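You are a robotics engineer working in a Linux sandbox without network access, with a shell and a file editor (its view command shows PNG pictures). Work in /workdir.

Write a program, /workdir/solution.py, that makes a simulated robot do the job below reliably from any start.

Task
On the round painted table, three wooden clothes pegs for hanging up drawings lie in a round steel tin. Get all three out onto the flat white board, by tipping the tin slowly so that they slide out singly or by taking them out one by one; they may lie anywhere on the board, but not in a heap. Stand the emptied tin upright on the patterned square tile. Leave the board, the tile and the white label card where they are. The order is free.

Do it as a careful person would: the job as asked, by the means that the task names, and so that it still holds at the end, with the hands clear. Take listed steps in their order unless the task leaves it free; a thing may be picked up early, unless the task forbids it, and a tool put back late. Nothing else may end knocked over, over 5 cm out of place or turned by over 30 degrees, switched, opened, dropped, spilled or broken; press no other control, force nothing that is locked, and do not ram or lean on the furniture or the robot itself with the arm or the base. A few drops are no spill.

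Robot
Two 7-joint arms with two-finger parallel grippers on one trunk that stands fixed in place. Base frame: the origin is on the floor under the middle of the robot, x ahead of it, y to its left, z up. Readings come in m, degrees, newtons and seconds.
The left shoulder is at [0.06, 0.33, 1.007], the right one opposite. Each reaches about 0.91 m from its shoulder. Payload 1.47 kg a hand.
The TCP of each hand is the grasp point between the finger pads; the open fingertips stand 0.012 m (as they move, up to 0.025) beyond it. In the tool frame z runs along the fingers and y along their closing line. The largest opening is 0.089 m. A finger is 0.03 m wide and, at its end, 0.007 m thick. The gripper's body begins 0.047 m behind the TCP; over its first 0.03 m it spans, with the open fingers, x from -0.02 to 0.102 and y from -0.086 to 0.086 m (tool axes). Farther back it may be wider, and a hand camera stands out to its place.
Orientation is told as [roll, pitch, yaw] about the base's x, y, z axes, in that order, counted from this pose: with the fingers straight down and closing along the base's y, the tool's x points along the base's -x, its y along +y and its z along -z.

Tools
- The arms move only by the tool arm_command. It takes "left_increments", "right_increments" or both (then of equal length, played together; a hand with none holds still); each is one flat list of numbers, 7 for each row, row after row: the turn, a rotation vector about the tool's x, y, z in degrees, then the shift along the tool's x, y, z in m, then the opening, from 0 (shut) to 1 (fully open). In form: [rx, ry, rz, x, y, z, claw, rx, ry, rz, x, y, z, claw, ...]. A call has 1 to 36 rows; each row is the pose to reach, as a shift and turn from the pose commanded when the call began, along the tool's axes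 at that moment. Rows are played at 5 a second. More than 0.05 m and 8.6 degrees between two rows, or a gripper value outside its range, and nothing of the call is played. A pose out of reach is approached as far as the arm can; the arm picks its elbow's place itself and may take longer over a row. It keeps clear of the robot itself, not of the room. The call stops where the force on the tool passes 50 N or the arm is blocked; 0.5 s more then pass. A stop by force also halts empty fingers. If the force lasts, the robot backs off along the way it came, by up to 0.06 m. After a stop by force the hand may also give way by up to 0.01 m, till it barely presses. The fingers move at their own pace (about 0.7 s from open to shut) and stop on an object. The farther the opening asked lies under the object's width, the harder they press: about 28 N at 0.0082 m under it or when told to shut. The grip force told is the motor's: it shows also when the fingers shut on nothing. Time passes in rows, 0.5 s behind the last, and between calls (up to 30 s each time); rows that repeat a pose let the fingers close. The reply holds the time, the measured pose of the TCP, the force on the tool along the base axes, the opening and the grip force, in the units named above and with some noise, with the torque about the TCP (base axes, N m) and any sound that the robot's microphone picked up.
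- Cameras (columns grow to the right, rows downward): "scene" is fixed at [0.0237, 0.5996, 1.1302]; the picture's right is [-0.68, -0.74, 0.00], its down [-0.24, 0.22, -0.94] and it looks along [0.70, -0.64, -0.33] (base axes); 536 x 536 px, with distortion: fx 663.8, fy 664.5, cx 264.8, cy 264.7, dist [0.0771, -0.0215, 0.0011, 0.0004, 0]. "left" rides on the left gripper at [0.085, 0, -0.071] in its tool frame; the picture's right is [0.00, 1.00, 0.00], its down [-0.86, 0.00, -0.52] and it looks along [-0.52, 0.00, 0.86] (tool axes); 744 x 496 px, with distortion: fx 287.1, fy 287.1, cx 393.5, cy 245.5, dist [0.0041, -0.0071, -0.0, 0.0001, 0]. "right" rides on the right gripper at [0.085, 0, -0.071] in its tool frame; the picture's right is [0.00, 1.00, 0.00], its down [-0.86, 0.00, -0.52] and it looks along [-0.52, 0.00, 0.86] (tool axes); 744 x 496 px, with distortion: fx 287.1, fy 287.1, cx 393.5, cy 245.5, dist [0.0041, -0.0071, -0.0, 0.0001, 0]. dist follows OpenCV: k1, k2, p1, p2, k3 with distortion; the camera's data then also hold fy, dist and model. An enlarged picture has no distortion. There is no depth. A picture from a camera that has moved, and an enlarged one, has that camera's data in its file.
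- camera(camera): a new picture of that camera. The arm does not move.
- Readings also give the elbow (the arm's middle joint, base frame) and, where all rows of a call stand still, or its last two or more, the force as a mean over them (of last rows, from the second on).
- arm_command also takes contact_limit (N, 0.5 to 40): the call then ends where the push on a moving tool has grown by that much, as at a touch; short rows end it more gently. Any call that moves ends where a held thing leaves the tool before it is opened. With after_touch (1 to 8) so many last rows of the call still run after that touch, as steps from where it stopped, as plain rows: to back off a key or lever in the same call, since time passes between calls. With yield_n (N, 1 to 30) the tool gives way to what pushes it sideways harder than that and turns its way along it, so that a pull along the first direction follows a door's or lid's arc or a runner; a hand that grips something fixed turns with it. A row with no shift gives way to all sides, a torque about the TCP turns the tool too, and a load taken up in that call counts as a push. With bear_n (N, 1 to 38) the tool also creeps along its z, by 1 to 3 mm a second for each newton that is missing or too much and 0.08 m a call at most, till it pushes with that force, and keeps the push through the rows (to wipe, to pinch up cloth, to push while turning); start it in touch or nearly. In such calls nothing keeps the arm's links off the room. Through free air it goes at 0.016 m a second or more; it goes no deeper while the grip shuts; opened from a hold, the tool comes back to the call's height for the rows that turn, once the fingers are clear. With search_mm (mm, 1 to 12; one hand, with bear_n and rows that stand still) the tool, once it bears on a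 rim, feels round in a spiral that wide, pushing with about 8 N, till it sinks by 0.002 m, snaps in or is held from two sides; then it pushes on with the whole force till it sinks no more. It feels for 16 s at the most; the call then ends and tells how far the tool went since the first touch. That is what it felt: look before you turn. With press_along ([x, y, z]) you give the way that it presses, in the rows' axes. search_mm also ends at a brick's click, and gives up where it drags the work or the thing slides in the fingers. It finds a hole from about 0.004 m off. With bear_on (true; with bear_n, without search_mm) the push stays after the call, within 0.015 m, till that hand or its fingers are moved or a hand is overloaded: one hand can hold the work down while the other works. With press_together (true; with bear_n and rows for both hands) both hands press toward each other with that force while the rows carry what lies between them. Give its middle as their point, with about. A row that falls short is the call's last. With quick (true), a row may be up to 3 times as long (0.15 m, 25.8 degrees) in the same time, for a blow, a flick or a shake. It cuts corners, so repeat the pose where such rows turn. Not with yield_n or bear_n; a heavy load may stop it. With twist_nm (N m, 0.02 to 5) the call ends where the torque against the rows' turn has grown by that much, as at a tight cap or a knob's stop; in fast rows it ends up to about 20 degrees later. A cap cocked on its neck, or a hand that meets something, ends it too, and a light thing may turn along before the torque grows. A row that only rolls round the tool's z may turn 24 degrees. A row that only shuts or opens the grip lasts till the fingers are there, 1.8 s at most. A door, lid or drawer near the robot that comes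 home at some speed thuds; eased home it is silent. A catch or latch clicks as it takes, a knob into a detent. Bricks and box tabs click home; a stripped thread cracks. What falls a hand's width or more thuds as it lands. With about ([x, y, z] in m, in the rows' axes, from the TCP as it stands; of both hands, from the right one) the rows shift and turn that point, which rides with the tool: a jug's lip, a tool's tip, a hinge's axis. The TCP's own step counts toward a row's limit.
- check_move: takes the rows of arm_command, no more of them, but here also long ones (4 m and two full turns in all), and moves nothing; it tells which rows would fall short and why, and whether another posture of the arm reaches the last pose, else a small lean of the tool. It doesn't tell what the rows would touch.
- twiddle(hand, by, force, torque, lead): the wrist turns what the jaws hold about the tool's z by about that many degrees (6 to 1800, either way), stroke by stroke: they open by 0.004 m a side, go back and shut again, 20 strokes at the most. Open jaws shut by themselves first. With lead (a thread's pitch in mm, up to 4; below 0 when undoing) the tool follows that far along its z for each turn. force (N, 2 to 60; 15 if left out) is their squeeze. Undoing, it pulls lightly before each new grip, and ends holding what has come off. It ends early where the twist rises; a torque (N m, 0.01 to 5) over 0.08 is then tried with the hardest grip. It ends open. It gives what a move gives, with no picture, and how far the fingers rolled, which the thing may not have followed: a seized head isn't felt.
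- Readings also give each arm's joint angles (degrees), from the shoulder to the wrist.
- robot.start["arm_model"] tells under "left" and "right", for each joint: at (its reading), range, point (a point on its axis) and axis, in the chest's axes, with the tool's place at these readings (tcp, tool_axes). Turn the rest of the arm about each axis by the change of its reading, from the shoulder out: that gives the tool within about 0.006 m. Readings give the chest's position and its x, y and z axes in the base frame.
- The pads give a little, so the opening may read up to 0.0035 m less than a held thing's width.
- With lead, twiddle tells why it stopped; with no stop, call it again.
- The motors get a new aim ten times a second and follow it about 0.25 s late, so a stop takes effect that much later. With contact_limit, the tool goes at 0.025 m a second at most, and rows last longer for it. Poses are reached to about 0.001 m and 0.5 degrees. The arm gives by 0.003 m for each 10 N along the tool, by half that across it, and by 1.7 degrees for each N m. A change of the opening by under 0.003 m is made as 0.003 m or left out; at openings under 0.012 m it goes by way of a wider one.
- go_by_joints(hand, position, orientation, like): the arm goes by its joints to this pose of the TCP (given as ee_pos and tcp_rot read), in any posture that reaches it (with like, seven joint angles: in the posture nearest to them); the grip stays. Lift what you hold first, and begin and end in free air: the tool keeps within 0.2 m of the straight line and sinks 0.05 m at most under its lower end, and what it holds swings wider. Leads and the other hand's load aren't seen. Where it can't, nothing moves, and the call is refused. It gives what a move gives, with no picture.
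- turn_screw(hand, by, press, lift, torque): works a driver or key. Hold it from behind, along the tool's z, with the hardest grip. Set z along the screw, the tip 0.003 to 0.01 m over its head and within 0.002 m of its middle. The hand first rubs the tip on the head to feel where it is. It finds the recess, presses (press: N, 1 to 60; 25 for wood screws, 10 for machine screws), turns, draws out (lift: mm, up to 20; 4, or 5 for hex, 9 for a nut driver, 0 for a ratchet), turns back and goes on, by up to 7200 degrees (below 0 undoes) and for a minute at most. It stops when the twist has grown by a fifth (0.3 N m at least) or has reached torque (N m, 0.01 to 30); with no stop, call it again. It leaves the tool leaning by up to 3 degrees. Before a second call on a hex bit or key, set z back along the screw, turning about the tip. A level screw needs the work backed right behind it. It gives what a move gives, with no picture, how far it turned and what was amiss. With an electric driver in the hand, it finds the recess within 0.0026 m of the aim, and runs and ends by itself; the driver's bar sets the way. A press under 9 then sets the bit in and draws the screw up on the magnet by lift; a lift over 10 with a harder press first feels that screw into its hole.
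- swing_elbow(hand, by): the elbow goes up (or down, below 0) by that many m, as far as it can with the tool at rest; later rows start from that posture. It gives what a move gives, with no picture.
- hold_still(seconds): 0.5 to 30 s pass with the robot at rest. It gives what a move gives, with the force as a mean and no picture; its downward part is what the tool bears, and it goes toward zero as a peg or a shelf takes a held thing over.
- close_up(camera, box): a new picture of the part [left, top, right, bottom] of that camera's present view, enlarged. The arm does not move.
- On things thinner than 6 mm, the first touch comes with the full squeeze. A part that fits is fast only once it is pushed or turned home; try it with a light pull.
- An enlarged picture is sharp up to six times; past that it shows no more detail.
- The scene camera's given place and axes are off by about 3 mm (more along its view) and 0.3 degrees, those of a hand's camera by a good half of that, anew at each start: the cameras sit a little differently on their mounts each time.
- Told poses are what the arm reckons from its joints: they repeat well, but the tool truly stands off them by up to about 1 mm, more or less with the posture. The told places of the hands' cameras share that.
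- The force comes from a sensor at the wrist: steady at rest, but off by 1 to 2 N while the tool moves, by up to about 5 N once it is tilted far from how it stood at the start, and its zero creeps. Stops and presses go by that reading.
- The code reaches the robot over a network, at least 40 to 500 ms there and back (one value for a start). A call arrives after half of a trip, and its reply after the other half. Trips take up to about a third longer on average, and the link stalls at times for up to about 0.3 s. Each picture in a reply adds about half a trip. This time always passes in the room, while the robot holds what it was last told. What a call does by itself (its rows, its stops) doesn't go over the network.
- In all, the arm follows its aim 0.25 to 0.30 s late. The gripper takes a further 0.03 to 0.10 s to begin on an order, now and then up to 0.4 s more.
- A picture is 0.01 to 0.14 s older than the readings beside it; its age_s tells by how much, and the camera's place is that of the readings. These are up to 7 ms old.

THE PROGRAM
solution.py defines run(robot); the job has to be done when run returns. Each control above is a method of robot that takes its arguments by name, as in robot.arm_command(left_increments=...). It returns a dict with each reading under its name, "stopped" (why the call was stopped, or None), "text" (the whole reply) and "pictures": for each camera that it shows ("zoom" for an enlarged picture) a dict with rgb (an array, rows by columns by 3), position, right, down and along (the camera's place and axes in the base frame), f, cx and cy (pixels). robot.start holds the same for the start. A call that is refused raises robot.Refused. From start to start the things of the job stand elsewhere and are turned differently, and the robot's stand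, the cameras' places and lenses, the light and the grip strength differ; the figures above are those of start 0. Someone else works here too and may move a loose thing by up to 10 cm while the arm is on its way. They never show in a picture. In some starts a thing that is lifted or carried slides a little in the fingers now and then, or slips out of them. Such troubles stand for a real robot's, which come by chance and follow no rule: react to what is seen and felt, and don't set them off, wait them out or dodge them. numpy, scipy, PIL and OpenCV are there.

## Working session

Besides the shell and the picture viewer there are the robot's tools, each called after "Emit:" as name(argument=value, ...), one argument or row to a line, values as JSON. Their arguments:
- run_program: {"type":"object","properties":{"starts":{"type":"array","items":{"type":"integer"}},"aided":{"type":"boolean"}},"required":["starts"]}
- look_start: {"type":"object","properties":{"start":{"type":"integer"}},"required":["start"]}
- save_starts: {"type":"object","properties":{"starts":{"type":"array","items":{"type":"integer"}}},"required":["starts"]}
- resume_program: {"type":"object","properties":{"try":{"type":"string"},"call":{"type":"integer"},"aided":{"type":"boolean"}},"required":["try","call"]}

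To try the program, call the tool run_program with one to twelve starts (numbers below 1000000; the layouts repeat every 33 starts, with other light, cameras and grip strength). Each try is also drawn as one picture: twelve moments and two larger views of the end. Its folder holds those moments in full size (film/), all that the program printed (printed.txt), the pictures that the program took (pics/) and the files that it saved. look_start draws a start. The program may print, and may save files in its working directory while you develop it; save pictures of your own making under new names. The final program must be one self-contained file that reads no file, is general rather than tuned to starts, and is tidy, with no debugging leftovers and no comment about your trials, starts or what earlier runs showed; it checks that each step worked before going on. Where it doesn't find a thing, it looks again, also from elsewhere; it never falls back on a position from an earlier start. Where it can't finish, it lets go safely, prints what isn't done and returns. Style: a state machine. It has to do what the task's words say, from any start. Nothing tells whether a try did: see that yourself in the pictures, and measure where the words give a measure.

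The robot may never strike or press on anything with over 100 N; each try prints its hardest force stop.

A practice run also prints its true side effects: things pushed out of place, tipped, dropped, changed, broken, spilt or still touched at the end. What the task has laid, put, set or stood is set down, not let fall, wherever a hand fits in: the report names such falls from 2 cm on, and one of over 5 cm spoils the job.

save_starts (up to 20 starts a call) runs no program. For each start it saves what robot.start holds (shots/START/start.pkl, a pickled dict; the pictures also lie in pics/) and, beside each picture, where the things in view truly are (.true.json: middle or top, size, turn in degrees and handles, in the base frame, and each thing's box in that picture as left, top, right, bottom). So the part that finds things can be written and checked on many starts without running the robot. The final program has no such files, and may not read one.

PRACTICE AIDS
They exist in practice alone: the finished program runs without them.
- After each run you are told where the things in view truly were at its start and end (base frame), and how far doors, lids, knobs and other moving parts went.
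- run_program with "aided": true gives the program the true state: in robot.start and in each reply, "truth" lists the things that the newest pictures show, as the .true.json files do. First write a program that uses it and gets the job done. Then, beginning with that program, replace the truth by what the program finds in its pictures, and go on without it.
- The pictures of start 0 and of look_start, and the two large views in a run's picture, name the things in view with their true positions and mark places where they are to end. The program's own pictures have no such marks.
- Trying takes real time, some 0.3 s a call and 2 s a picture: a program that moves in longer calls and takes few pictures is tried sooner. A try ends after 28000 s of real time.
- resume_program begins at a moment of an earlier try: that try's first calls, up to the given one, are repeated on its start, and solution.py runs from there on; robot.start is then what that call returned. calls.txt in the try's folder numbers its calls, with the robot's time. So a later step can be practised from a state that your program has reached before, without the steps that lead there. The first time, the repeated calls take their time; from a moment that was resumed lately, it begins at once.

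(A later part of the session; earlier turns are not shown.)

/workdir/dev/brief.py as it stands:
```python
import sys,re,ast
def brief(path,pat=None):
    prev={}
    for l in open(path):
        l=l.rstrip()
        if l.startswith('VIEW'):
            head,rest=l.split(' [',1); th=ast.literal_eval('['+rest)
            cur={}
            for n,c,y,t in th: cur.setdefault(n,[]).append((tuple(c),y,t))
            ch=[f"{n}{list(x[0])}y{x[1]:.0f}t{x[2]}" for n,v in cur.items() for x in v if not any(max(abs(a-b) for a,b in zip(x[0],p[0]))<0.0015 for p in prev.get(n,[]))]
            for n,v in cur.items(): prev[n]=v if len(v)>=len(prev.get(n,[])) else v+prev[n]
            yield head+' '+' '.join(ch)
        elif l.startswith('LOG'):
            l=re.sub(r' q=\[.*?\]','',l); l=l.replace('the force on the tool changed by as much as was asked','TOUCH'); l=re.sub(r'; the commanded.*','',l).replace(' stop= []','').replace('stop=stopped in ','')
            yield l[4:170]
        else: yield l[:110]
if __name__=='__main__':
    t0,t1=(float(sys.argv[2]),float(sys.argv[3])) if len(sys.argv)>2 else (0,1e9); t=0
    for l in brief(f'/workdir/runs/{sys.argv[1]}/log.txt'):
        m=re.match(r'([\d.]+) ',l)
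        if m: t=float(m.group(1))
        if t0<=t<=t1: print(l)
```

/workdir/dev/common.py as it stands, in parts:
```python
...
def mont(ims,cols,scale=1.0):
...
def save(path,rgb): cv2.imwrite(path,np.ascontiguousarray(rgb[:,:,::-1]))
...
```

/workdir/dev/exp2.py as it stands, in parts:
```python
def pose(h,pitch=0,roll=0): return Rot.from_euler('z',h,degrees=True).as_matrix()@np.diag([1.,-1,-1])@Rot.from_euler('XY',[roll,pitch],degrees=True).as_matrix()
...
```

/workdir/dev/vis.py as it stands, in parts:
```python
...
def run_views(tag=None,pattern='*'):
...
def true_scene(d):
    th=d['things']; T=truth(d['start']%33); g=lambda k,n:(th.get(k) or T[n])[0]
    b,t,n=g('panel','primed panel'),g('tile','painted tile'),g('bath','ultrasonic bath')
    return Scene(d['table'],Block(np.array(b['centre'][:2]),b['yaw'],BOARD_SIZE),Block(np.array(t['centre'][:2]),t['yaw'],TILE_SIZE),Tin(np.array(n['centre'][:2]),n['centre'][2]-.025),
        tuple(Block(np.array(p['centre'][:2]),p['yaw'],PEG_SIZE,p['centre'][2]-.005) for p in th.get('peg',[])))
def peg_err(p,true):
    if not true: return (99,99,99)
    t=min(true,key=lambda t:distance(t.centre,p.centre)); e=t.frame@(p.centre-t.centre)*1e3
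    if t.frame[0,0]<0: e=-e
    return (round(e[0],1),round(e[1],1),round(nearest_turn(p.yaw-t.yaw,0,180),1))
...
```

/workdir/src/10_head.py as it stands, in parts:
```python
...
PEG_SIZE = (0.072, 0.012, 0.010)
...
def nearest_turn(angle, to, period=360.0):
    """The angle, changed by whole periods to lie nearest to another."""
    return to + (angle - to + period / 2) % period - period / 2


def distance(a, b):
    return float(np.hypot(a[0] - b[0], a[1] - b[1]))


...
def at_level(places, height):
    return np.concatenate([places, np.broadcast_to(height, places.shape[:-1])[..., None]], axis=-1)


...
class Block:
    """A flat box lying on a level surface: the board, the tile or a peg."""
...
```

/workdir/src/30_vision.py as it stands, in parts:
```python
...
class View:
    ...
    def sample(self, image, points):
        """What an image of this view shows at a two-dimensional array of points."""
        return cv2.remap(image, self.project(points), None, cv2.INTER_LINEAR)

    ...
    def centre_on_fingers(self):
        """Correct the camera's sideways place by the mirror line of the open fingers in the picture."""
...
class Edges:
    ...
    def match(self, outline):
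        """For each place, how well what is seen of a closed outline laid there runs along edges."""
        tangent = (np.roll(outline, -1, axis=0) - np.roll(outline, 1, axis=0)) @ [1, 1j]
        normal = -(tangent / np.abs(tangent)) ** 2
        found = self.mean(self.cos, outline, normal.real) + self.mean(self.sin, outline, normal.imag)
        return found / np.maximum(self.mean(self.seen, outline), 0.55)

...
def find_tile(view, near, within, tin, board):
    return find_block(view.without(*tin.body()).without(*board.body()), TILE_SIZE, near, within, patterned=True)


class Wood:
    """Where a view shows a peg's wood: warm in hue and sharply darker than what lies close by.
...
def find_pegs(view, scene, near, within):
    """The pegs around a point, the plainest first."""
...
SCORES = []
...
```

Emit:
run_program(
  starts=[13,15,16,17,18,19,20,21,22,23,24,25],
  aided=true,
)

```text
start 13: the program ran to its end; ended at 161 s after 91 calls; force stops 0; side effects: none; picture: runs/009_start13/film.png
truly, at the start (base frame, m): clothes peg middle [0.58, 0.15, 0.714], turned -180.0 degrees; primed panel middle [0.62, -0.04, 0.711], turned -180.0 degrees; clothes peg middle [0.58, 0.176, 0.714], turned -180.0 degrees; clothes peg middle [0.58, 0.124, 0.714], turned -180.0 degrees; ultrasonic bath middle [0.58, 0.15, 0.73], turned -180.0 degrees; painted tile middle [0.787, 0.186, 0.709], turned 35.0 degrees; decorated bottle middle [0.53, 0.57, 1.087], turned -140.0 degrees
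truly, at the end (base frame, m): clothes peg middle [0.579, -0.077, 0.722], turned 180.0 degrees; primed panel middle [0.62, -0.04, 0.711], turned -180.0 degrees; clothes peg middle [0.578, -0.039, 0.722], turned 180.0 degrees; clothes peg middle [0.582, -0.006, 0.722], turned -180.0 degrees; ultrasonic bath middle [0.786, 0.191, 0.738], turned -171.0 degrees; decorated bottle middle [0.53, 0.57, 1.087], turned -140.0 degrees
lay_peg: stopped in row 10 (left hand): the held thing left the tool; the commanded pose is now the measured one
Done.

start 15: the program ran to its end; ended at 155 s after 85 calls; force stops 0; side effects: none; picture: runs/009_start15/film.png
truly, at the start (base frame, m): clothes peg middle [0.567, 0.099, 0.714], turned 169.0 degrees; primed panel middle [0.57, -0.09, 0.711], turned -180.0 degrees; clothes peg middle [0.572, 0.124, 0.714], turned 169.0 degrees; clothes peg middle [0.562, 0.074, 0.714], turned 169.0 degrees; ultrasonic bath middle [0.567, 0.099, 0.73], turned 169.0 degrees; painted tile middle [0.717, 0.104, 0.709], turned 21.0 degrees; decorated bottle middle [0.48, 0.52, 1.087], turned -140.0 degrees; seashell lamp base with its shade middle [0.635, 0.6, 1.167], turned -180.0 degrees; exhibit label middle [0.79, -0.02, 0.724], turned -180.0 degrees
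truly, at the end (base frame, m): clothes peg middle [0.529, -0.076, 0.722], turned -180.0 degrees; primed panel middle [0.57, -0.09, 0.711], turned -180.0 degrees; clothes peg middle [0.529, -0.039, 0.722], turned 180.0 degrees; clothes peg middle [0.529, -0.113, 0.722], turned 180.0 degrees; ultrasonic bath middle [0.716, 0.106, 0.738], turned 174.0 degrees; painted tile middle [0.717, 0.104, 0.709], turned 21.0 degrees; decorated bottle middle [0.48, 0.52, 1.087], turned -140.0 degrees
truly, parts that move: near radiator valve turns from 0 (shut) to 180 (open) degrees: 0 at the start, 0 to 0 on the way, 0 at the end
Done.

start 16: the program ran to its end; ended at 177 s after 89 calls; force stops 0; side effects: none; picture: runs/009_start16/film.png
truly, at the start (base frame, m): clothes peg middle [0.568, 0.054, 0.714], turned -17.0 degrees; primed panel middle [0.62, -0.14, 0.711], turned -180.0 degrees; clothes peg middle [0.56, 0.029, 0.714], turned -17.0 degrees; clothes peg middle [0.576, 0.079, 0.714], turned -17.0 degrees; ultrasonic bath middle [0.568, 0.054, 0.73], turned -17.0 degrees; painted tile middle [0.739, 0.064, 0.709], turned 42.0 degrees
truly, at the end (base frame, m): clothes peg middle [0.573, -0.13, 0.722], turned 0.0 degrees; primed panel middle [0.62, -0.14, 0.711], turned -180.0 degrees; clothes peg middle [0.573, -0.166, 0.722], turned 0.0 degrees; clothes peg middle [0.573, -0.092, 0.722], turned -1.0 degrees; ultrasonic bath middle [0.739, 0.064, 0.738], turned -11.0 degrees; decorated bottle middle [0.53, 0.47, 1.087], turned -140.0 degrees
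Done.

start 17: the program ran to its end; ended at 190 s after 96 calls; force stops 0; side effects: none; picture: runs/009_start17/film.png
truly, at the start (base frame, m): clothes peg middle [0.543, 0.117, 0.714], turned 18.0 degrees; primed panel middle [0.57, -0.09, 0.711], turned 180.0 degrees; clothes peg middle [0.551, 0.092, 0.714], turned 18.0 degrees; clothes peg middle [0.535, 0.142, 0.714], turned 18.0 degrees; ultrasonic bath middle [0.543, 0.117, 0.73], turned 18.0 degrees; painted tile middle [0.706, 0.176, 0.709], turned -87.0 degrees; decorated bottle middle [0.48, 0.52, 1.087], turned -140.0 degrees
truly, at the end (base frame, m): clothes peg middle [0.524, -0.081, 0.722], turned 0.0 degrees; primed panel middle [0.57, -0.09, 0.711], turned 180.0 degrees; clothes peg middle [0.525, -0.119, 0.722], turned 0.0 degrees; clothes peg middle [0.526, -0.044, 0.722], turned 0.0 degrees; ultrasonic bath middle [0.71, 0.174, 0.738], turned 25.0 degrees; painted tile middle [0.706, 0.176, 0.709], turned -87.0 degrees; decorated bottle middle [0.48, 0.52, 1.087], turned -140.0 degrees; near radiator valve middle [0.925, 0.214, 1.036], turned to 0.0 degrees (shut 0.0, open 180.0)
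truly, parts that move: near radiator valve turns from 0 (shut) to 180 (open) degrees: 0 at the start, 0 to 0 on the way, 0 at the end
pick_peg: the fingers did not shut on one peg
Done.

start 18: the program ran to its end; ended at 206 s after 103 calls; force stops 0; side effects: none; picture: runs/009_start18/film.png
truly, at the start (base frame, m): clothes peg middle [0.624, 0.15, 0.714], turned -180.0 degrees; primed panel middle [0.57, -0.09, 0.711], turned 180.0 degrees; clothes peg middle [0.624, 0.176, 0.714], turned -180.0 degrees; clothes peg middle [0.624, 0.124, 0.714], turned -180.0 degrees; ultrasonic bath middle [0.624, 0.15, 0.73], turned -180.0 degrees; painted tile middle [0.777, 0.101, 0.709], turned 60.0 degrees; exhibit label middle [0.79, -0.02, 0.724], turned 180.0 degrees; decorated bottle middle [0.48, 0.52, 1.087], turned -140.0 degrees; painted round table middle [0.635, 0.01, 0.352], turned 180.0 degrees
truly, at the end (base frame, m): clothes peg middle [0.529, -0.074, 0.722], turned 180.0 degrees; primed panel middle [0.57, -0.09, 0.711], turned 180.0 degrees; clothes peg middle [0.531, -0.037, 0.722], turned -180.0 degrees; clothes peg middle [0.532, -0.111, 0.722], turned -180.0 degrees; ultrasonic bath middle [0.773, 0.104, 0.738], turned -180.0 degrees; decorated bottle middle [0.48, 0.52, 1.087], turned -140.0 degrees
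truly, parts that move: near radiator valve turns from 0 (shut) to 180 (open) degrees: 0 at the start, 0 to 0 on the way, 0 at the end
carry_tin: the tin has slid down
Done.

start 19: the program ran to its end; ended at 171 s after 97 calls; force stops 0; side effects: none; picture: runs/009_start19/film.png
truly, at the start (base frame, m): clothes peg middle [0.547, 0.042, 0.714], turned -18.0 degrees; primed panel middle [0.62, -0.14, 0.711], turned 180.0 degrees; clothes peg middle [0.539, 0.017, 0.714], turned -18.0 degrees; clothes peg middle [0.555, 0.067, 0.714], turned -18.0 degrees; ultrasonic bath middle [0.547, 0.042, 0.73], turned -18.0 degrees; painted tile middle [0.783, 0.072, 0.709], turned -51.0 degrees; decorated bottle middle [0.53, 0.47, 1.087], turned -140.0 degrees; exhibit label middle [0.84, -0.07, 0.724], turned 180.0 degrees
truly, at the end (base frame, m): clothes peg middle [0.573, -0.132, 0.722], turned 0.0 degrees; primed panel middle [0.62, -0.14, 0.711], turned 180.0 degrees; clothes peg middle [0.574, -0.168, 0.722], turned 0.0 degrees; clothes peg middle [0.575, -0.096, 0.722], turned 0.0 degrees; ultrasonic bath middle [0.782, 0.07, 0.738], turned -8.0 degrees; decorated bottle middle [0.53, 0.47, 1.087], turned -140.0 degrees
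Done.

start 20: the program ran to its end; ended at 176 s after 93 calls; force stops 0; side effects: none; picture: runs/009_start20/film.png
truly, at the start (base frame, m): clothes peg middle [0.58, 0.15, 0.714], turned 180.0 degrees; primed panel middle [0.62, -0.04, 0.711], turned 180.0 degrees; clothes peg middle [0.58, 0.176, 0.714], turned 180.0 degrees; clothes peg middle [0.58, 0.124, 0.714], turned 180.0 degrees; ultrasonic bath middle [0.58, 0.15, 0.73], turned 180.0 degrees; painted tile middle [0.785, 0.136, 0.709], turned 101.0 degrees; decorated bottle middle [0.53, 0.57, 1.087], turned -140.0 degrees; exhibit label middle [0.84, 0.03, 0.724], turned 180.0 degrees
truly, at the end (base frame, m): clothes peg middle [0.58, -0.027, 0.722], turned 180.0 degrees; primed panel middle [0.62, -0.04, 0.711], turned 180.0 degrees; clothes peg middle [0.579, 0.011, 0.722], turned 180.0 degrees; clothes peg middle [0.579, -0.063, 0.722], turned -180.0 degrees; ultrasonic bath middle [0.784, 0.138, 0.738], turned -180.0 degrees; painted tile middle [0.785, 0.136, 0.709], turned 101.0 degrees; decorated bottle middle [0.53, 0.57, 1.087], turned -140.0 degrees
Done.

start 21: the program ran to its end; ended at 205 s after 99 calls; force stops 0; side effects: none; picture: runs/009_start21/film.png
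truly, at the start (base frame, m): clothes peg middle [0.58, 0.15, 0.714], turned 180.0 degrees; primed panel middle [0.62, -0.04, 0.711], turned 180.0 degrees; clothes peg middle [0.58, 0.176, 0.714], turned 180.0 degrees; clothes peg middle [0.58, 0.124, 0.714], turned 180.0 degrees; ultrasonic bath middle [0.58, 0.15, 0.73], turned 180.0 degrees; painted tile middle [0.83, 0.118, 0.709], turned 114.0 degrees; decorated bottle middle [0.53, 0.57, 1.087], turned -140.0 degrees
truly, at the end (base frame, m): clothes peg middle [0.58, -0.026, 0.722], turned 180.0 degrees; primed panel middle [0.62, -0.04, 0.711], turned 180.0 degrees; clothes peg middle [0.58, 0.011, 0.722], turned -180.0 degrees; clothes peg middle [0.579, -0.063, 0.722], turned -180.0 degrees; ultrasonic bath middle [0.828, 0.12, 0.738], turned -177.0 degrees; decorated bottle middle [0.53, 0.57, 1.087], turned -140.0 degrees
Done.

start 22: the program ran to its end; ended at 197 s after 90 calls; force stops 0; side effects: none; picture: runs/009_start22/film.png
truly, at the start (base frame, m): clothes peg middle [0.58, 0.1, 0.714], turned 180.0 degrees; primed panel middle [0.62, -0.09, 0.711], turned 180.0 degrees; clothes peg middle [0.58, 0.126, 0.714], turned 180.0 degrees; clothes peg middle [0.58, 0.074, 0.714], turned 180.0 degrees; ultrasonic bath middle [0.58, 0.1, 0.73], turned 180.0 degrees; painted tile middle [0.77, 0.074, 0.709], turned 121.0 degrees; exhibit label middle [0.84, -0.02, 0.724], turned 180.0 degrees
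truly, at the end (base frame, m): clothes peg middle [0.578, -0.079, 0.722], turned -180.0 degrees; primed panel middle [0.62, -0.09, 0.711], turned 180.0 degrees; clothes peg middle [0.579, -0.042, 0.722], turned 180.0 degrees; clothes peg middle [0.579, -0.115, 0.722], turned 180.0 degrees; ultrasonic bath middle [0.769, 0.074, 0.738], turned -179.0 degrees; decorated bottle middle [0.53, 0.52, 1.087], turned -140.0 degrees
Done.

start 23: the program ran to its end; ended at 220 s after 107 calls; force stops 0; side effects: none; picture: runs/009_start23/film.png
truly, at the start (base frame, m): clothes peg middle [0.58, 0.15, 0.714], turned 180.0 degrees; primed panel middle [0.62, -0.04, 0.711], turned -180.0 degrees; clothes peg middle [0.58, 0.176, 0.714], turned -180.0 degrees; clothes peg middle [0.58, 0.124, 0.714], turned 180.0 degrees; ultrasonic bath middle [0.58, 0.15, 0.73], turned -180.0 degrees; painted tile middle [0.827, 0.165, 0.709], turned -67.0 degrees
truly, at the end (base frame, m): clothes peg middle [0.581, -0.023, 0.722], turned -180.0 degrees; primed panel middle [0.62, -0.04, 0.711], turned 180.0 degrees; clothes peg middle [0.584, 0.015, 0.722], turned 180.0 degrees; clothes peg middle [0.58, -0.059, 0.722], turned -180.0 degrees; ultrasonic bath middle [0.824, 0.17, 0.738], turned -170.0 degrees; decorated bottle middle [0.53, 0.57, 1.087], turned -140.0 degrees
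pick_peg: the fingers did not shut on one peg
Done.

start 24: the program ran to its end; ended at 193 s after 97 calls; force stops 0; side effects: none; picture: runs/009_start24/film.png
truly, at the start (base frame, m): clothes peg middle [0.565, 0.15, 0.714], turned -15.0 degrees; primed panel middle [0.62, -0.04, 0.711], turned 180.0 degrees; clothes peg middle [0.558, 0.125, 0.714], turned -15.0 degrees; clothes peg middle [0.572, 0.175, 0.714], turned -15.0 degrees; ultrasonic bath middle [0.565, 0.15, 0.73], turned -15.0 degrees; painted tile middle [0.812, 0.149, 0.709], turned -118.0 degrees; decorated bottle middle [0.53, 0.57, 1.087], turned -140.0 degrees
truly, at the end (base frame, m): clothes peg middle [0.573, -0.027, 0.722], turned 0.0 degrees; primed panel middle [0.62, -0.04, 0.711], turned 180.0 degrees; clothes peg middle [0.571, -0.063, 0.722], turned 0.0 degrees; clothes peg middle [0.573, 0.01, 0.722], turned 0.0 degrees; ultrasonic bath middle [0.808, 0.149, 0.738], turned -8.0 degrees; decorated bottle middle [0.53, 0.57, 1.087], turned -140.0 degrees
Done.

start 25: the program ran to its end; ended at 180 s after 93 calls; force stops 0; side effects: none; picture: runs/009_start25/film.png
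truly, at the start (base frame, m): clothes peg middle [0.4, 0.511, 0.714], turned 36.0 degrees; primed panel middle [0.573, 0.375, 0.711], turned -135.0 degrees; clothes peg middle [0.415, 0.49, 0.714], turned 36.0 degrees; clothes peg middle [0.385, 0.532, 0.714], turned 36.0 degrees; ultrasonic bath middle [0.4, 0.511, 0.73], turned 36.0 degrees; painted tile middle [0.542, 0.636, 0.709], turned 2.0 degrees; exhibit label middle [0.679, 0.58, 0.724], turned -135.0 degrees
truly, at the end (base frame, m): clothes peg middle [0.531, 0.355, 0.722], turned 44.0 degrees; primed panel middle [0.573, 0.375, 0.711], turned -135.0 degrees; clothes peg middle [0.553, 0.326, 0.722], turned 44.0 degrees; clothes peg middle [0.504, 0.381, 0.722], turned 44.0 degrees; ultrasonic bath middle [0.541, 0.638, 0.738], turned 42.0 degrees
Done.
```

```bash
cd /workdir && python dev/brief.py 009_start13 | cut -c1-200 | sed -n 1,200p | grep -n -B14 -A22 "held thing" | head -70
```

```text
9-8.2 l take_over swing tip=[0.4918, 0.1434, 1.1044] hpr=[-181.9, -0.1, 0.1] F=[-0.1, -0.3, -0.1] w=0.0887 g=0.0
10-13.0 l take_over swing tip=[0.543, 0.12, 1.0782] hpr=[-23.6, 31.0, 0.1] F=[0.1, 0.7, 0.6] w=0.0887 g=0.0
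11-13.8 l go_to_viewpoint move tip=[0.5429, 0.1202, 1.078] hpr=[-23.6, 30.9, 0.1] F=[0.0, 0.5, 0.2] w=0.0887 g=0.0
12-VIEW 3 survey 13.8 
13-plan 0 0 0.0215 0.0033 [0.5764 0.1278] 0.4 0.709
14-scores table:0.75 tin:0.67 board:0.71 tile:0.74 peg:0.75 peg:0.72 peg:0.65
15-21.8 l pick_peg move tip=[0.577, 0.1268, 0.797] hpr=[0.4, 0.1, -0.1] F=[-0.2, 0.0, 0.0] w=0.0887 g=0.1
16-VIEW 4 pick_peg 21.8 exh[0.84, 0.03, 0.724]y-180t0
17-plan 0 0 0.0215 0.0032 [0.5774 0.1252] 0.3 0.709
18-scores tin:0.69 peg:0.82 peg:0.81 peg:0.79
19-24.2 l pick_peg move tip=[0.5777, 0.1235, 0.7643] hpr=[0.4, 0.0, 0.0] F=[0.0, -0.2, 0.1] w=0.0221 g=0.0
20-28.7 l pick_peg lower tip=[0.5774, 0.1239, 0.7099] hpr=[0.4, 0.0, 0.0] F=[0.4, 0.0, 0.3] w=0.0221 g=0.2 row 19 (left hand): TOUCH
21-29.8 l pick_peg fingers tip=[0.5773, 0.1239, 0.7099] hpr=[0.4, 0.0, 0.0] F=[0.0, -0.1, 0.2] w=0.0122 g=28.0
22-31.4 l pick_peg move tip=[0.577, 0.1239, 0.7648] hpr=[0.4, 0.0, 0.0] F=[-0.1, -0.3, 0.3] w=0.0122 g=27.7
23:34.0 l lay_peg move tip=[0.5766, -0.0433, 0.7644] hpr=[-0.1, -0.1, 0.1] F=[0.1, -0.1, -0.1] w=0.0 g=22.7 row 10 (left hand): the held thing left the tool
24-35.4 l get_clear fingers tip=[0.5768, -0.0436, 0.7646] hpr=[-0.1, 0.0, 0.1] F=[0.2, 0.0, 0.2] w=0.0258 g=0.1
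25-36.5 l get_clear move tip=[0.5765, -0.0436, 0.7955] hpr=[-0.1, 0.0, 0.0] F=[0.0, 0.0, 0.1] w=0.0258 g=0.2
26-40.0 l go_to_viewpoint move tip=[0.5439, 0.1246, 1.0783] hpr=[-23.0, 30.3, -0.1] F=[0.1, 0.8, 0.5] w=0.0887 g=0.1
27-VIEW 5 survey 40.0 clo[0.582, -0.008, 0.722]y179t0
28-plan 0 0 0.0215 0.0035 [0.5761 0.1529] 0.1 0.709
29-scores table:0.73 tin:0.66 board:0.65 tile:0.74 peg:0.83 peg:0.75 peg:0.71
30-48.0 l pick_peg move tip=[0.5754, 0.1514, 0.7968] hpr=[-0.1, 0.0, -0.2] F=[-0.1, 0.2, 0.0] w=0.0887 g=0.1
31-VIEW 6 pick_peg 48.0 
32-plan 0 0 0.0215 0.0035 [0.5766 0.1504] -0.3 0.709
33-scores tin:0.69 peg:0.81 peg:0.81
34-50.6 l pick_peg move tip=[0.5765, 0.1488, 0.7641] hpr=[-0.1, -0.0, -0.1] F=[0.0, 0.2, 0.3] w=0.0218 g=0.1
35-55.2 l pick_peg lower tip=[0.5768, 0.1491, 0.7098] hpr=[-0.1, -0.0, -0.1] F=[0.2, 0.4, 0.3] w=0.0218 g=0.1 row 20 (left hand): TOUCH
36-56.2 l pick_peg fingers tip=[0.5769, 0.1491, 0.7101] hpr=[-0.1, -0.0, -0.1] F=[0.5, 0.3, 0.7] w=0.0122 g=28.3
37-57.9 l pick_peg move tip=[0.5761, 0.1489, 0.7649] hpr=[-0.1, -0.1, -0.1] F=[0.2, 0.3, 0.1] w=0.0122 g=27.6
38-61.6 l lay_peg move tip=[0.5756, -0.0761, 0.7648] hpr=[-0.1, -0.0, -0.1] F=[0.2, 0.2, -0.2] w=0.0122 g=27.8
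39-VIEW 7 lay_peg 61.6 clo[0.579, -0.076, 0.769]y180t0
40-65.5 l lay_peg lower tip=[0.5761, -0.0765, 0.7181] hpr=[-0.1, -0.1, -0.1] F=[0.4, 0.1, 0.2] w=0.0122 g=28.0 row 15 (left hand): TOUCH
41-set at 0.0003
42-66.6 l lay_peg fingers tip=[0.5761, -0.0764, 0.718] hpr=[-0.1, -0.1, -0.1] F=[0.2, 0.1, -0.1] w=0.0258 g=0.1
43-67.9 l lay_peg move tip=[0.5758, -0.0761, 0.774] hpr=[-0.1, -0.0, -0.1] F=[0.1, 0.1, 0.2] w=0.0258 g=0.0
44-71.8 l go_to_viewpoint move tip=[0.5429, 0.1242, 1.0787] hpr=[-23.0, 30.4, 0.1] F=[-0.1, 0.9, -0.1] w=0.0887 g=0.1
45-VIEW 8 survey 71.8 clo[0.579, -0.077, 0.722]y180t0
```

```bash
cd /workdir && python dev/brief.py 009_start18 | cut -c1-200 | grep -A60 -m1 "^pinch" | grep -v "^scores" | head -60
```

```text
pinch (90, 0)
130.2 l pick_tin move tip=[0.5661, 0.1731, 0.7668] hpr=[-107.7, -0.2, 8.6] F=[-0.1, 0.2, 0.4] w=0.0301 g=0.0
131.5 l pick_tin load tip=[0.5658, 0.173, 0.767] hpr=[-107.7, -0.2, 8.6] F=[0.2, 0.2, 0.2] w=0.0301 g=0.1
134.0 l pick_tin lower tip=[0.5658, 0.1732, 0.7294] hpr=[-107.7, -0.2, 8.6] F=[0.5, 0.0, 0.0] w=0.0301 g=0.1
135.4 l pick_tin fingers tip=[0.5663, 0.1727, 0.7296] hpr=[-107.7, -0.1, 8.7] F=[0.4, -0.1, -0.2] w=0.0059 g=23.6
137.5 l pick_tin move tip=[0.5653, 0.1726, 0.7641] hpr=[-107.7, -0.0, 8.6] F=[0.1, 0.4, -2.9] w=0.0056 g=23.2
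138.8 l carry_tin load tip=[0.5652, 0.1726, 0.7639] hpr=[-107.7, -0.0, 8.6] F=[0.0, 0.3, -2.5] w=0.0056 g=23.4
VIEW 14 carry_tin 138.8 ult[0.625, 0.154, 0.762]y-178t1
weight 2.7 held (array([0.6317, 0.1573]), np.float64(0.758)) ('held', 0.57)
141.0 l carry_tin move tip=[0.5872, 0.1661, 0.7636] hpr=[-107.7, -0.0, 8.6] F=[-0.1, 0.3, -2.1] w=0.0056 g=23.5
142.3 l carry_tin load tip=[0.587, 0.1662, 0.7637] hpr=[-107.7, -0.0, 8.6] F=[-0.4, 0.2, -2.0] w=0.0056 g=23.4
VIEW 15 carry_tin 142.3 ult[0.647, 0.147, 0.762]y-178t1
weight 2.17 held (array([0.6528, 0.1507]), np.float64(0.758)) ('held', 0.56)
144.5 l carry_tin move tip=[0.6075, 0.1589, 0.7633] hpr=[-107.7, 0.0, 8.5] F=[0.3, 0.4, -2.6] w=0.0056 g=23.6
145.8 l carry_tin load tip=[0.6076, 0.159, 0.7636] hpr=[-107.7, -0.0, 8.6] F=[0.2, 0.2, -2.4] w=0.0056 g=22.9
VIEW 16 carry_tin 145.8 ult[0.667, 0.14, 0.762]y-178t1
weight 2.65 held (array([0.6736, 0.1442]), np.float64(0.758)) ('held', 0.55)
147.9 l carry_tin move tip=[0.6287, 0.1522, 0.7629] hpr=[-107.6, -0.0, 8.5] F=[0.4, 0.2, -1.8] w=0.0056 g=22.9
149.2 l carry_tin load tip=[0.6286, 0.1521, 0.7632] hpr=[-107.7, -0.0, 8.6] F=[0.5, 0.3, -1.9] w=0.0056 g=23.4
VIEW 17 carry_tin 149.2 ult[0.688, 0.133, 0.761]y-178t1
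weight 1.95 held (array([0.6939, 0.1371]), np.float64(0.758)) ('held', 0.55)
151.4 l carry_tin move tip=[0.6498, 0.1451, 0.7636] hpr=[-107.7, -0.0, 8.6] F=[0.4, 0.1, -1.9] w=0.0056 g=23.1
152.8 l carry_tin load tip=[0.6497, 0.145, 0.7635] hpr=[-107.7, -0.0, 8.6] F=[0.0, 0.1, -2.4] w=0.0056 g=23.5
VIEW 18 carry_tin 152.8 ult[0.709, 0.126, 0.762]y-178t1
weight 2.18 held (array([0.7155, 0.1297]), np.float64(0.758)) ('held', 0.53)
154.9 l carry_tin move tip=[0.671, 0.1373, 0.7631] hpr=[-107.7, 0.0, 8.5] F=[0.1, 0.1, -0.2] w=0.0 g=19.9
156.2 l carry_tin load tip=[0.671, 0.1375, 0.7637] hpr=[-107.7, -0.0, 8.6] F=[0.7, -0.1, -0.1] w=0.0 g=19.4
VIEW 19 carry_tin 156.2 ult[0.736, 0.118, 0.738]y-179t7
weight 0.02 held (array([0.7299, 0.1209]), np.float64(0.746)) ('held', 0.47)
158.4 l get_clear fingers tip=[0.671, 0.1376, 0.7637] hpr=[-107.7, -0.0, 8.6] F=[0.6, 0.2, 0.0] w=0.0259 g=0.1
159.6 l get_clear move tip=[0.6707, 0.1381, 0.7946] hpr=[-107.6, 0.0, 8.6] F=[0.0, 0.3, -0.4] w=0.0259 g=0.0
164.8 l go_to_viewpoint move tip=[0.5033, 0.0862, 1.0783] hpr=[-29.3, 29.5, 0.3] F=[0.5, 0.5, -0.1] w=0.0887 g=0.0
166.1 l go_to_viewpoint swing tip=[0.5034, 0.0854, 1.0784] hpr=[-29.0, 29.4, 0.0] F=[0.2, 0.6, -0.3] w=0.0887 g=0.1
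VIEW 20 survey 166.1 
175.2 l pick_tin move tip=[0.6691, 0.1394, 0.8366] hpr=[-107.3, 0.0, 8.4] F=[0.1, 0.0, -0.2] w=0.0887 g=0.1
VIEW 21 pick_tin 175.2 
pinch (90, 0)
177.2 l pick_tin move tip=[0.6743, 0.137, 0.7754] hpr=[-107.4, 0.0, 8.4] F=[0.1, 0.0, -0.3] w=0.0295 g=0.0
178.6 l pick_tin load tip=[0.6742, 0.1377, 0.7752] hpr=[-107.3, 0.0, 8.4] F=[0.0, 0.1, 0.1] w=0.0295 g=0.0
181.0 l pick_tin lower tip=[0.6744, 0.1373, 0.7379] hpr=[-107.3, 0.0, 8.4] F=[0.0, 0.3, -0.2] w=0.0295 g=0.1
182.5 l pick_tin fingers tip=[0.6771, 0.1361, 0.7426] hpr=[-107.4, 0.0, 9.4] F=[0.2, -0.4, 5.1] w=0.0056 g=23.9
184.1 l pick_tin move tip=[0.6744, 0.1374, 0.7634] hpr=[-107.3, -0.1, 8.1] F=[-0.2, 0.2, -2.9] w=0.0052 g=22.9
185.4 l carry_tin load tip=[0.6739, 0.1373, 0.7638] hpr=[-107.3, 0.1, 8.3] F=[0.3, 0.4, -2.1] w=0.0052 g=22.5
VIEW 22 carry_tin 185.4 ult[0.735, 0.119, 0.754]y-179t2
weight 2.36 held (array([0.7418, 0.1221]), np.float64(0.749)) ('held', 0.57)
187.6 l carry_tin move tip=[0.693, 0.1305, 0.7637] hpr=[-107.3, 0.1, 8.3] F=[-0.5, 0.6, -2.2] w=0.0052 g=23.0
188.9 l carry_tin load tip=[0.693, 0.1306, 0.764] hpr=[-107.3, 0.1, 8.3] F=[-0.3, 0.7, -2.4] w=0.0052 g=23.1
VIEW 23 carry_tin 188.9 ult[0.754, 0.112, 0.754]y-179t2
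weight 2.34 held (array([0.7609, 0.1151]), np.float64(0.749)) ('held', 0.56)
191.3 l carry_tin move tip=[0.712, 0.1234, 0.7637] hpr=[-107.8, -0.2, 8.6] F=[0.3, 0.3, -2.4] w=0.0052 g=23.1
```

View /workdir/runs/009_start13/film.png

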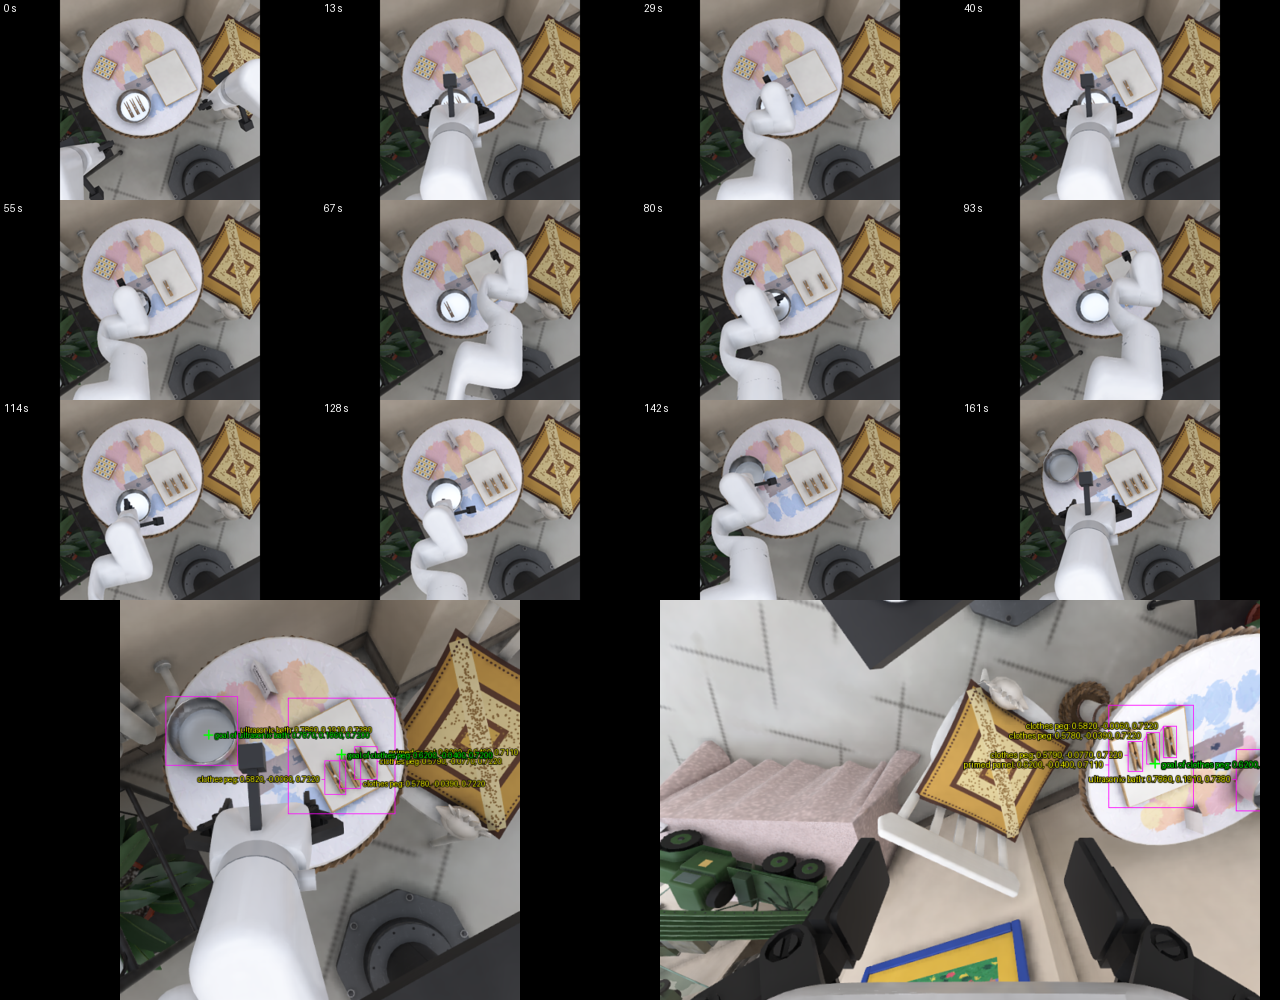

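```bash
cd /workdir && cat > dev/t_held.py <<'E'
from vis import *
import re,ast
W_=[];E=[];S=[];C=[]
for f in sorted(glob.glob('/workdir/runs/009_*/log.txt')+glob.glob('/workdir/runs/008_*/log.txt')):
    z=None
    for l in open(f):
        if l.startswith('VIEW') and 'carry_tin' in l:
            th=ast.literal_eval('['+l.split(' [',1)[1]); u=[t for t in th if t[0]=='ult']; z=u[0][1] if u else None
        m=re.match(r"weight ([-\d.]+) held \(array\(\[(.*?)\]\), np.float64\(([\d.]+)\)\) \('held', ([\d.]+)",l)
        if m and z and z[2]>.745:
            W_.append(float(m[1])); E.append(float(m[3])-z[2]); S.append(float(m[4])); C.append(distance(eval(m[2]),z))
        elif l.startswith('weight'): print(f,l.strip(),z)
for n,a in(('w',W_),('dz',E),('score',S),('dxy',C)): print(n,len(a),np.percentile(a,[0,5,50,95,100]).round(4),np.std(a).round(4))
for d in run_views(['pick_tin'],'009*'):
    T=true_scene(d); SCORES.clear(); t=find_tile(d['view'],T.tile.centre,.11,T.tin,T.board)
    print(d['name'],SCORES,t and (round(distance(t.centre,T.tile.centre)*1e3),round(nearest_turn(t.yaw-T.tile.yaw,0,90))))
E
cd dev && python t_held.py; cd ..; for s in 17 23; do python dev/brief.py 009_start$s | grep -v "^scores" | grep -B5 -A7 "get_clear fingers" | cut -c1-150; echo; done
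```

```text
/workdir/runs/009_start18/log.txt weight 0.02 held (array([0.7299, 0.1209]), np.float64(0.746)) ('held', 0.47) [0.736, 0.118, 0.738]
w 124 [1.93  2.09  2.335 2.687 2.93 ] 0.1848
dz 124 [-0.007 -0.005 -0.002  0.001  0.003] 0.002
score 124 [0.48   0.53   0.57   0.6285 0.65  ] 0.0321
dxy 124 [0.0002 0.0008 0.0037 0.0095 0.0104] 0.0025
009_start13/012 [('tile', 0.67)] (6, 1)
009_start15/013 [('tile', 0.66)] (1, -1)
009_start16/013 [('tile', 0.72)] (1, 2)
009_start17/015 [('tile', 0.62)] (5, 1)
009_start18/013 [('tile', 0.69)] (4, 0)
009_start18/021 [('tile', 0.08)] None
009_start19/013 [('tile', 0.57)] (2, 1)
009_start20/013 [('tile', 0.67)] (4, 1)
009_start21/013 [('tile', 0.71)] (2, 0)
009_start22/013 [('tile', 0.67)] (3, 1)
009_start23/015 [('tile', 0.61)] (7, 1)
009_start24/013 [('tile', 0.49)] (6, -2)
009_start25/013 [('tile', 0.6)] (4, 2)
VIEW 10 pick_peg 87.8 
plan 0 0 0.024 0.006 [0.5403 0.1411] 17.6 0.709
90.1 l pick_peg move tip=[0.5402, 0.1417, 0.7646] hpr=[17.5, -0.2, 0.1] F=[-0.1, 0.1, 0.3] w=0.0239 g=0.1
94.9 l pick_peg lower tip=[0.5404, 0.1408, 0.7104] hpr=[17.5, -0.2, 0.1] F=[-0.1, 0.4, 0.8] w=0.0239 g=0.0 row 20 (left hand): TOUCH
96.2 l pick_peg fingers tip=[0.54, 0.1414, 0.71] hpr=[17.5, -0.2, 0.1] F=[-0.1, 0.1, 0.0] w=0.0 g=22.7
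98.0 l get_clear fingers tip=[0.5401, 0.1414, 0.7101] hpr=[17.5, -0.2, 0.1] F=[0.0, 0.2, 0.1] w=0.026 g=0.0
99.5 l get_clear move tip=[0.5395, 0.1413, 0.7953] hpr=[17.5, -0.1, 0.1] F=[0.0, 0.1, 0.0] w=0.026 g=0.0
103.3 l go_to_viewpoint move tip=[0.511, 0.0772, 1.0784] hpr=[-28.9, 29.6, 0.2] F=[0.3, -0.5, 0.7] w=0.0888 g=0.0
VIEW 11 survey 103.3 clo[0.532, 0.107, 0.714]y11t0
plan 0 0 0.024 0.006 [0.5403 0.1047] 10.7 0.709
112.4 l pick_peg move tip=[0.5402, 0.1052, 0.7966] hpr=[10.8, 0.3, 0.2] F=[0.1, 0.3, 0.2] w=0.0888 g=0.0
VIEW 12 pick_peg 112.4 
plan 0 0 0.024 0.006 [0.5353 0.1066] 10.6 0.709

VIEW 10 pick_peg 93.1 
plan 0 0 0.024 0.006 [0.5777 0.1765] -0.0 0.709
95.9 l pick_peg move tip=[0.5778, 0.1764, 0.7643] hpr=[-0.2, -0.2, 0.0] F=[0.4, -0.2, 0.1] w=0.0236 g=0.1
100.8 l pick_peg lower tip=[0.5773, 0.1763, 0.7084] hpr=[-0.2, -0.2, 0.0] F=[0.4, -0.1, 0.0] w=0.0239 g=0.0 row 20 (left hand): TOUCH
102.1 l pick_peg fingers tip=[0.5773, 0.1763, 0.7083] hpr=[-0.2, -0.2, 0.0] F=[0.3, 0.1, -0.1] w=0.0 g=22.9
103.4 l get_clear fingers tip=[0.5773, 0.1764, 0.7083] hpr=[-0.2, -0.2, 0.0] F=[0.3, -0.1, 0.1] w=0.0259 g=0.0
105.1 l get_clear move tip=[0.5767, 0.1772, 0.7945] hpr=[-0.2, -0.2, 0.0] F=[0.2, -0.2, 0.1] w=0.0259 g=0.0
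108.8 l go_to_viewpoint move tip=[0.5437, 0.1248, 1.0787] hpr=[-22.9, 30.5, 0.1] F=[-0.3, 0.3, 0.8] w=0.0887 g=0.1
VIEW 11 survey 108.8 clo[0.566, 0.143, 0.714]y180t0
plan 0 0 0.024 0.006 [0.5633 0.1469] -0.4 0.709
118.3 l pick_peg move tip=[0.5639, 0.1469, 0.7971] hpr=[-0.1, 0.1, 0.0] F=[0.5, -0.1, 0.3] w=0.0887 g=0.0
VIEW 12 pick_peg 118.3 
plan 0 0 0.024 0.006 [0.5591 0.1433] -2.3 0.709
```

```bash
cd /workdir && cp -r src dev/src_v1 && cat dev/t_close.py && cd dev && python - <<'E'
from vis import *
E_=[]
for d in run_views(['pick_peg'],'009*'):
    v=d['view']; T=true_scene(d); v.centre_on_fingers()
    tip=v.pose.tip; pegs=find_pegs(v,T,tip[:2],.07)
    p=min(pegs,key=lambda p:distance(p.centre,tip)); E_.append(peg_err(p,T.pegs))
E_=np.array(E_); print(len(E_)); print(np.percentile(E_,[0,5,50,95,100],axis=0).round(1))
E
grep -h "drawn\|0.013" /workdir/dev/exp2.py | head
```

```text
from vis import *
import vis,sys
ims=[]
for i,d in enumerate(run_views(['pick_peg'],sys.argv[1])):
    v=d['view']; T=true_scene(d); SCORES.clear(); t0=time.time(); sc=replace(T)
    tip=Pose.of_tool(d['tcp'],d['axes'],0).tip
    sc.tin=find_tin(v,T.tin.centre,.04,sc.tile)
    te=None if sc.tin is None else np.round((sc.tin.centre-T.tin.centre)*1e3).astype(int).tolist()
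    sc.tin=sc.tin or T.tin
    sc.pegs=find_pegs(v,sc,tip[:2],.07)
    sc.pegs.sort(key=lambda p:distance(p.centre,tip))
    print(d['name'],' '.join(f'{n[:2]}{s}' for n,s in SCORES),'tin',te,'pegs',' '.join('%.0f,%.1f,%.0f'%peg_err(p,T.pegs) for p in sc.pegs),f'{time.time()-t0:.1f}s')
    if d['name'] in sys.argv[2:]:
        w=Wood(v,sc,tip[:2]); m=np.dstack([w.wood*255,w.wood*255*w.known,w.wood*255*w.known+(1-w.known)*60]).clip(0,255).astype('u1')
        ims+=[draw(v,sc)[40:380,170:620],m[40:380,170:620]]
if ims: save('/workdir/pics/m.png',mont(ims,4,.8))
38
[[-6.3 -1.1 -2.1]
 [-5.7 -1.  -0.8]
 [-2.2  0.3 -0.3]
 [ 4.3  1.   0.4]
 [ 5.8  1.4  0.5]]
```

```bash
cd /workdir/dev && python - <<'E'
from vis import *
ims=[];k=0
for d in run_views(['pick_peg'],'009*'):
    k+=1
    if k%4!=1: continue
    v=d['view']; T=true_scene(d); v.centre_on_fingers()
    tip=v.pose.tip; pegs=find_pegs(v,T,tip[:2],.07)
    p=min(pegs,key=lambda p:distance(p.centre,tip)); t=min(T.pegs,key=lambda t:distance(t.centre,p.centre))
    w=Wood(v,T,tip[:2])
    x,y=np.meshgrid(np.arange(-.05,.05,.00025),np.arange(-.013,.013,.00025))
    fr=Block(t.centre,nearest_turn(t.yaw,v.pose.heading,180),PEG_SIZE).frame
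    P=at_level(t.centre+np.dstack([x,y])@fr,t.foot+.006)
    a=v.sample(v.colours,P).astype('u1'); b=np.dstack([v.sample(w.wood*w.known,P)*255,v.sample(w.wood*w.known,P)*255,v.sample(np.maximum(w.wood*w.known,.3*(1-w.known)),P)*255]).astype('u1')
    for im in(a,b):
        cv2.rectangle(im,(200-144,52-24),(200+144,52+24),(0,255,0),1)
    cv2.putText(b,f"{peg_err(p,T.pegs)[0]} y{t.yaw:.0f}",(2,14),0,.5,(255,0,0),1)
    ims+=[a,b]
save('/workdir/pics/m.png',mont(ims,2))
E
```

```text
(no output)
```

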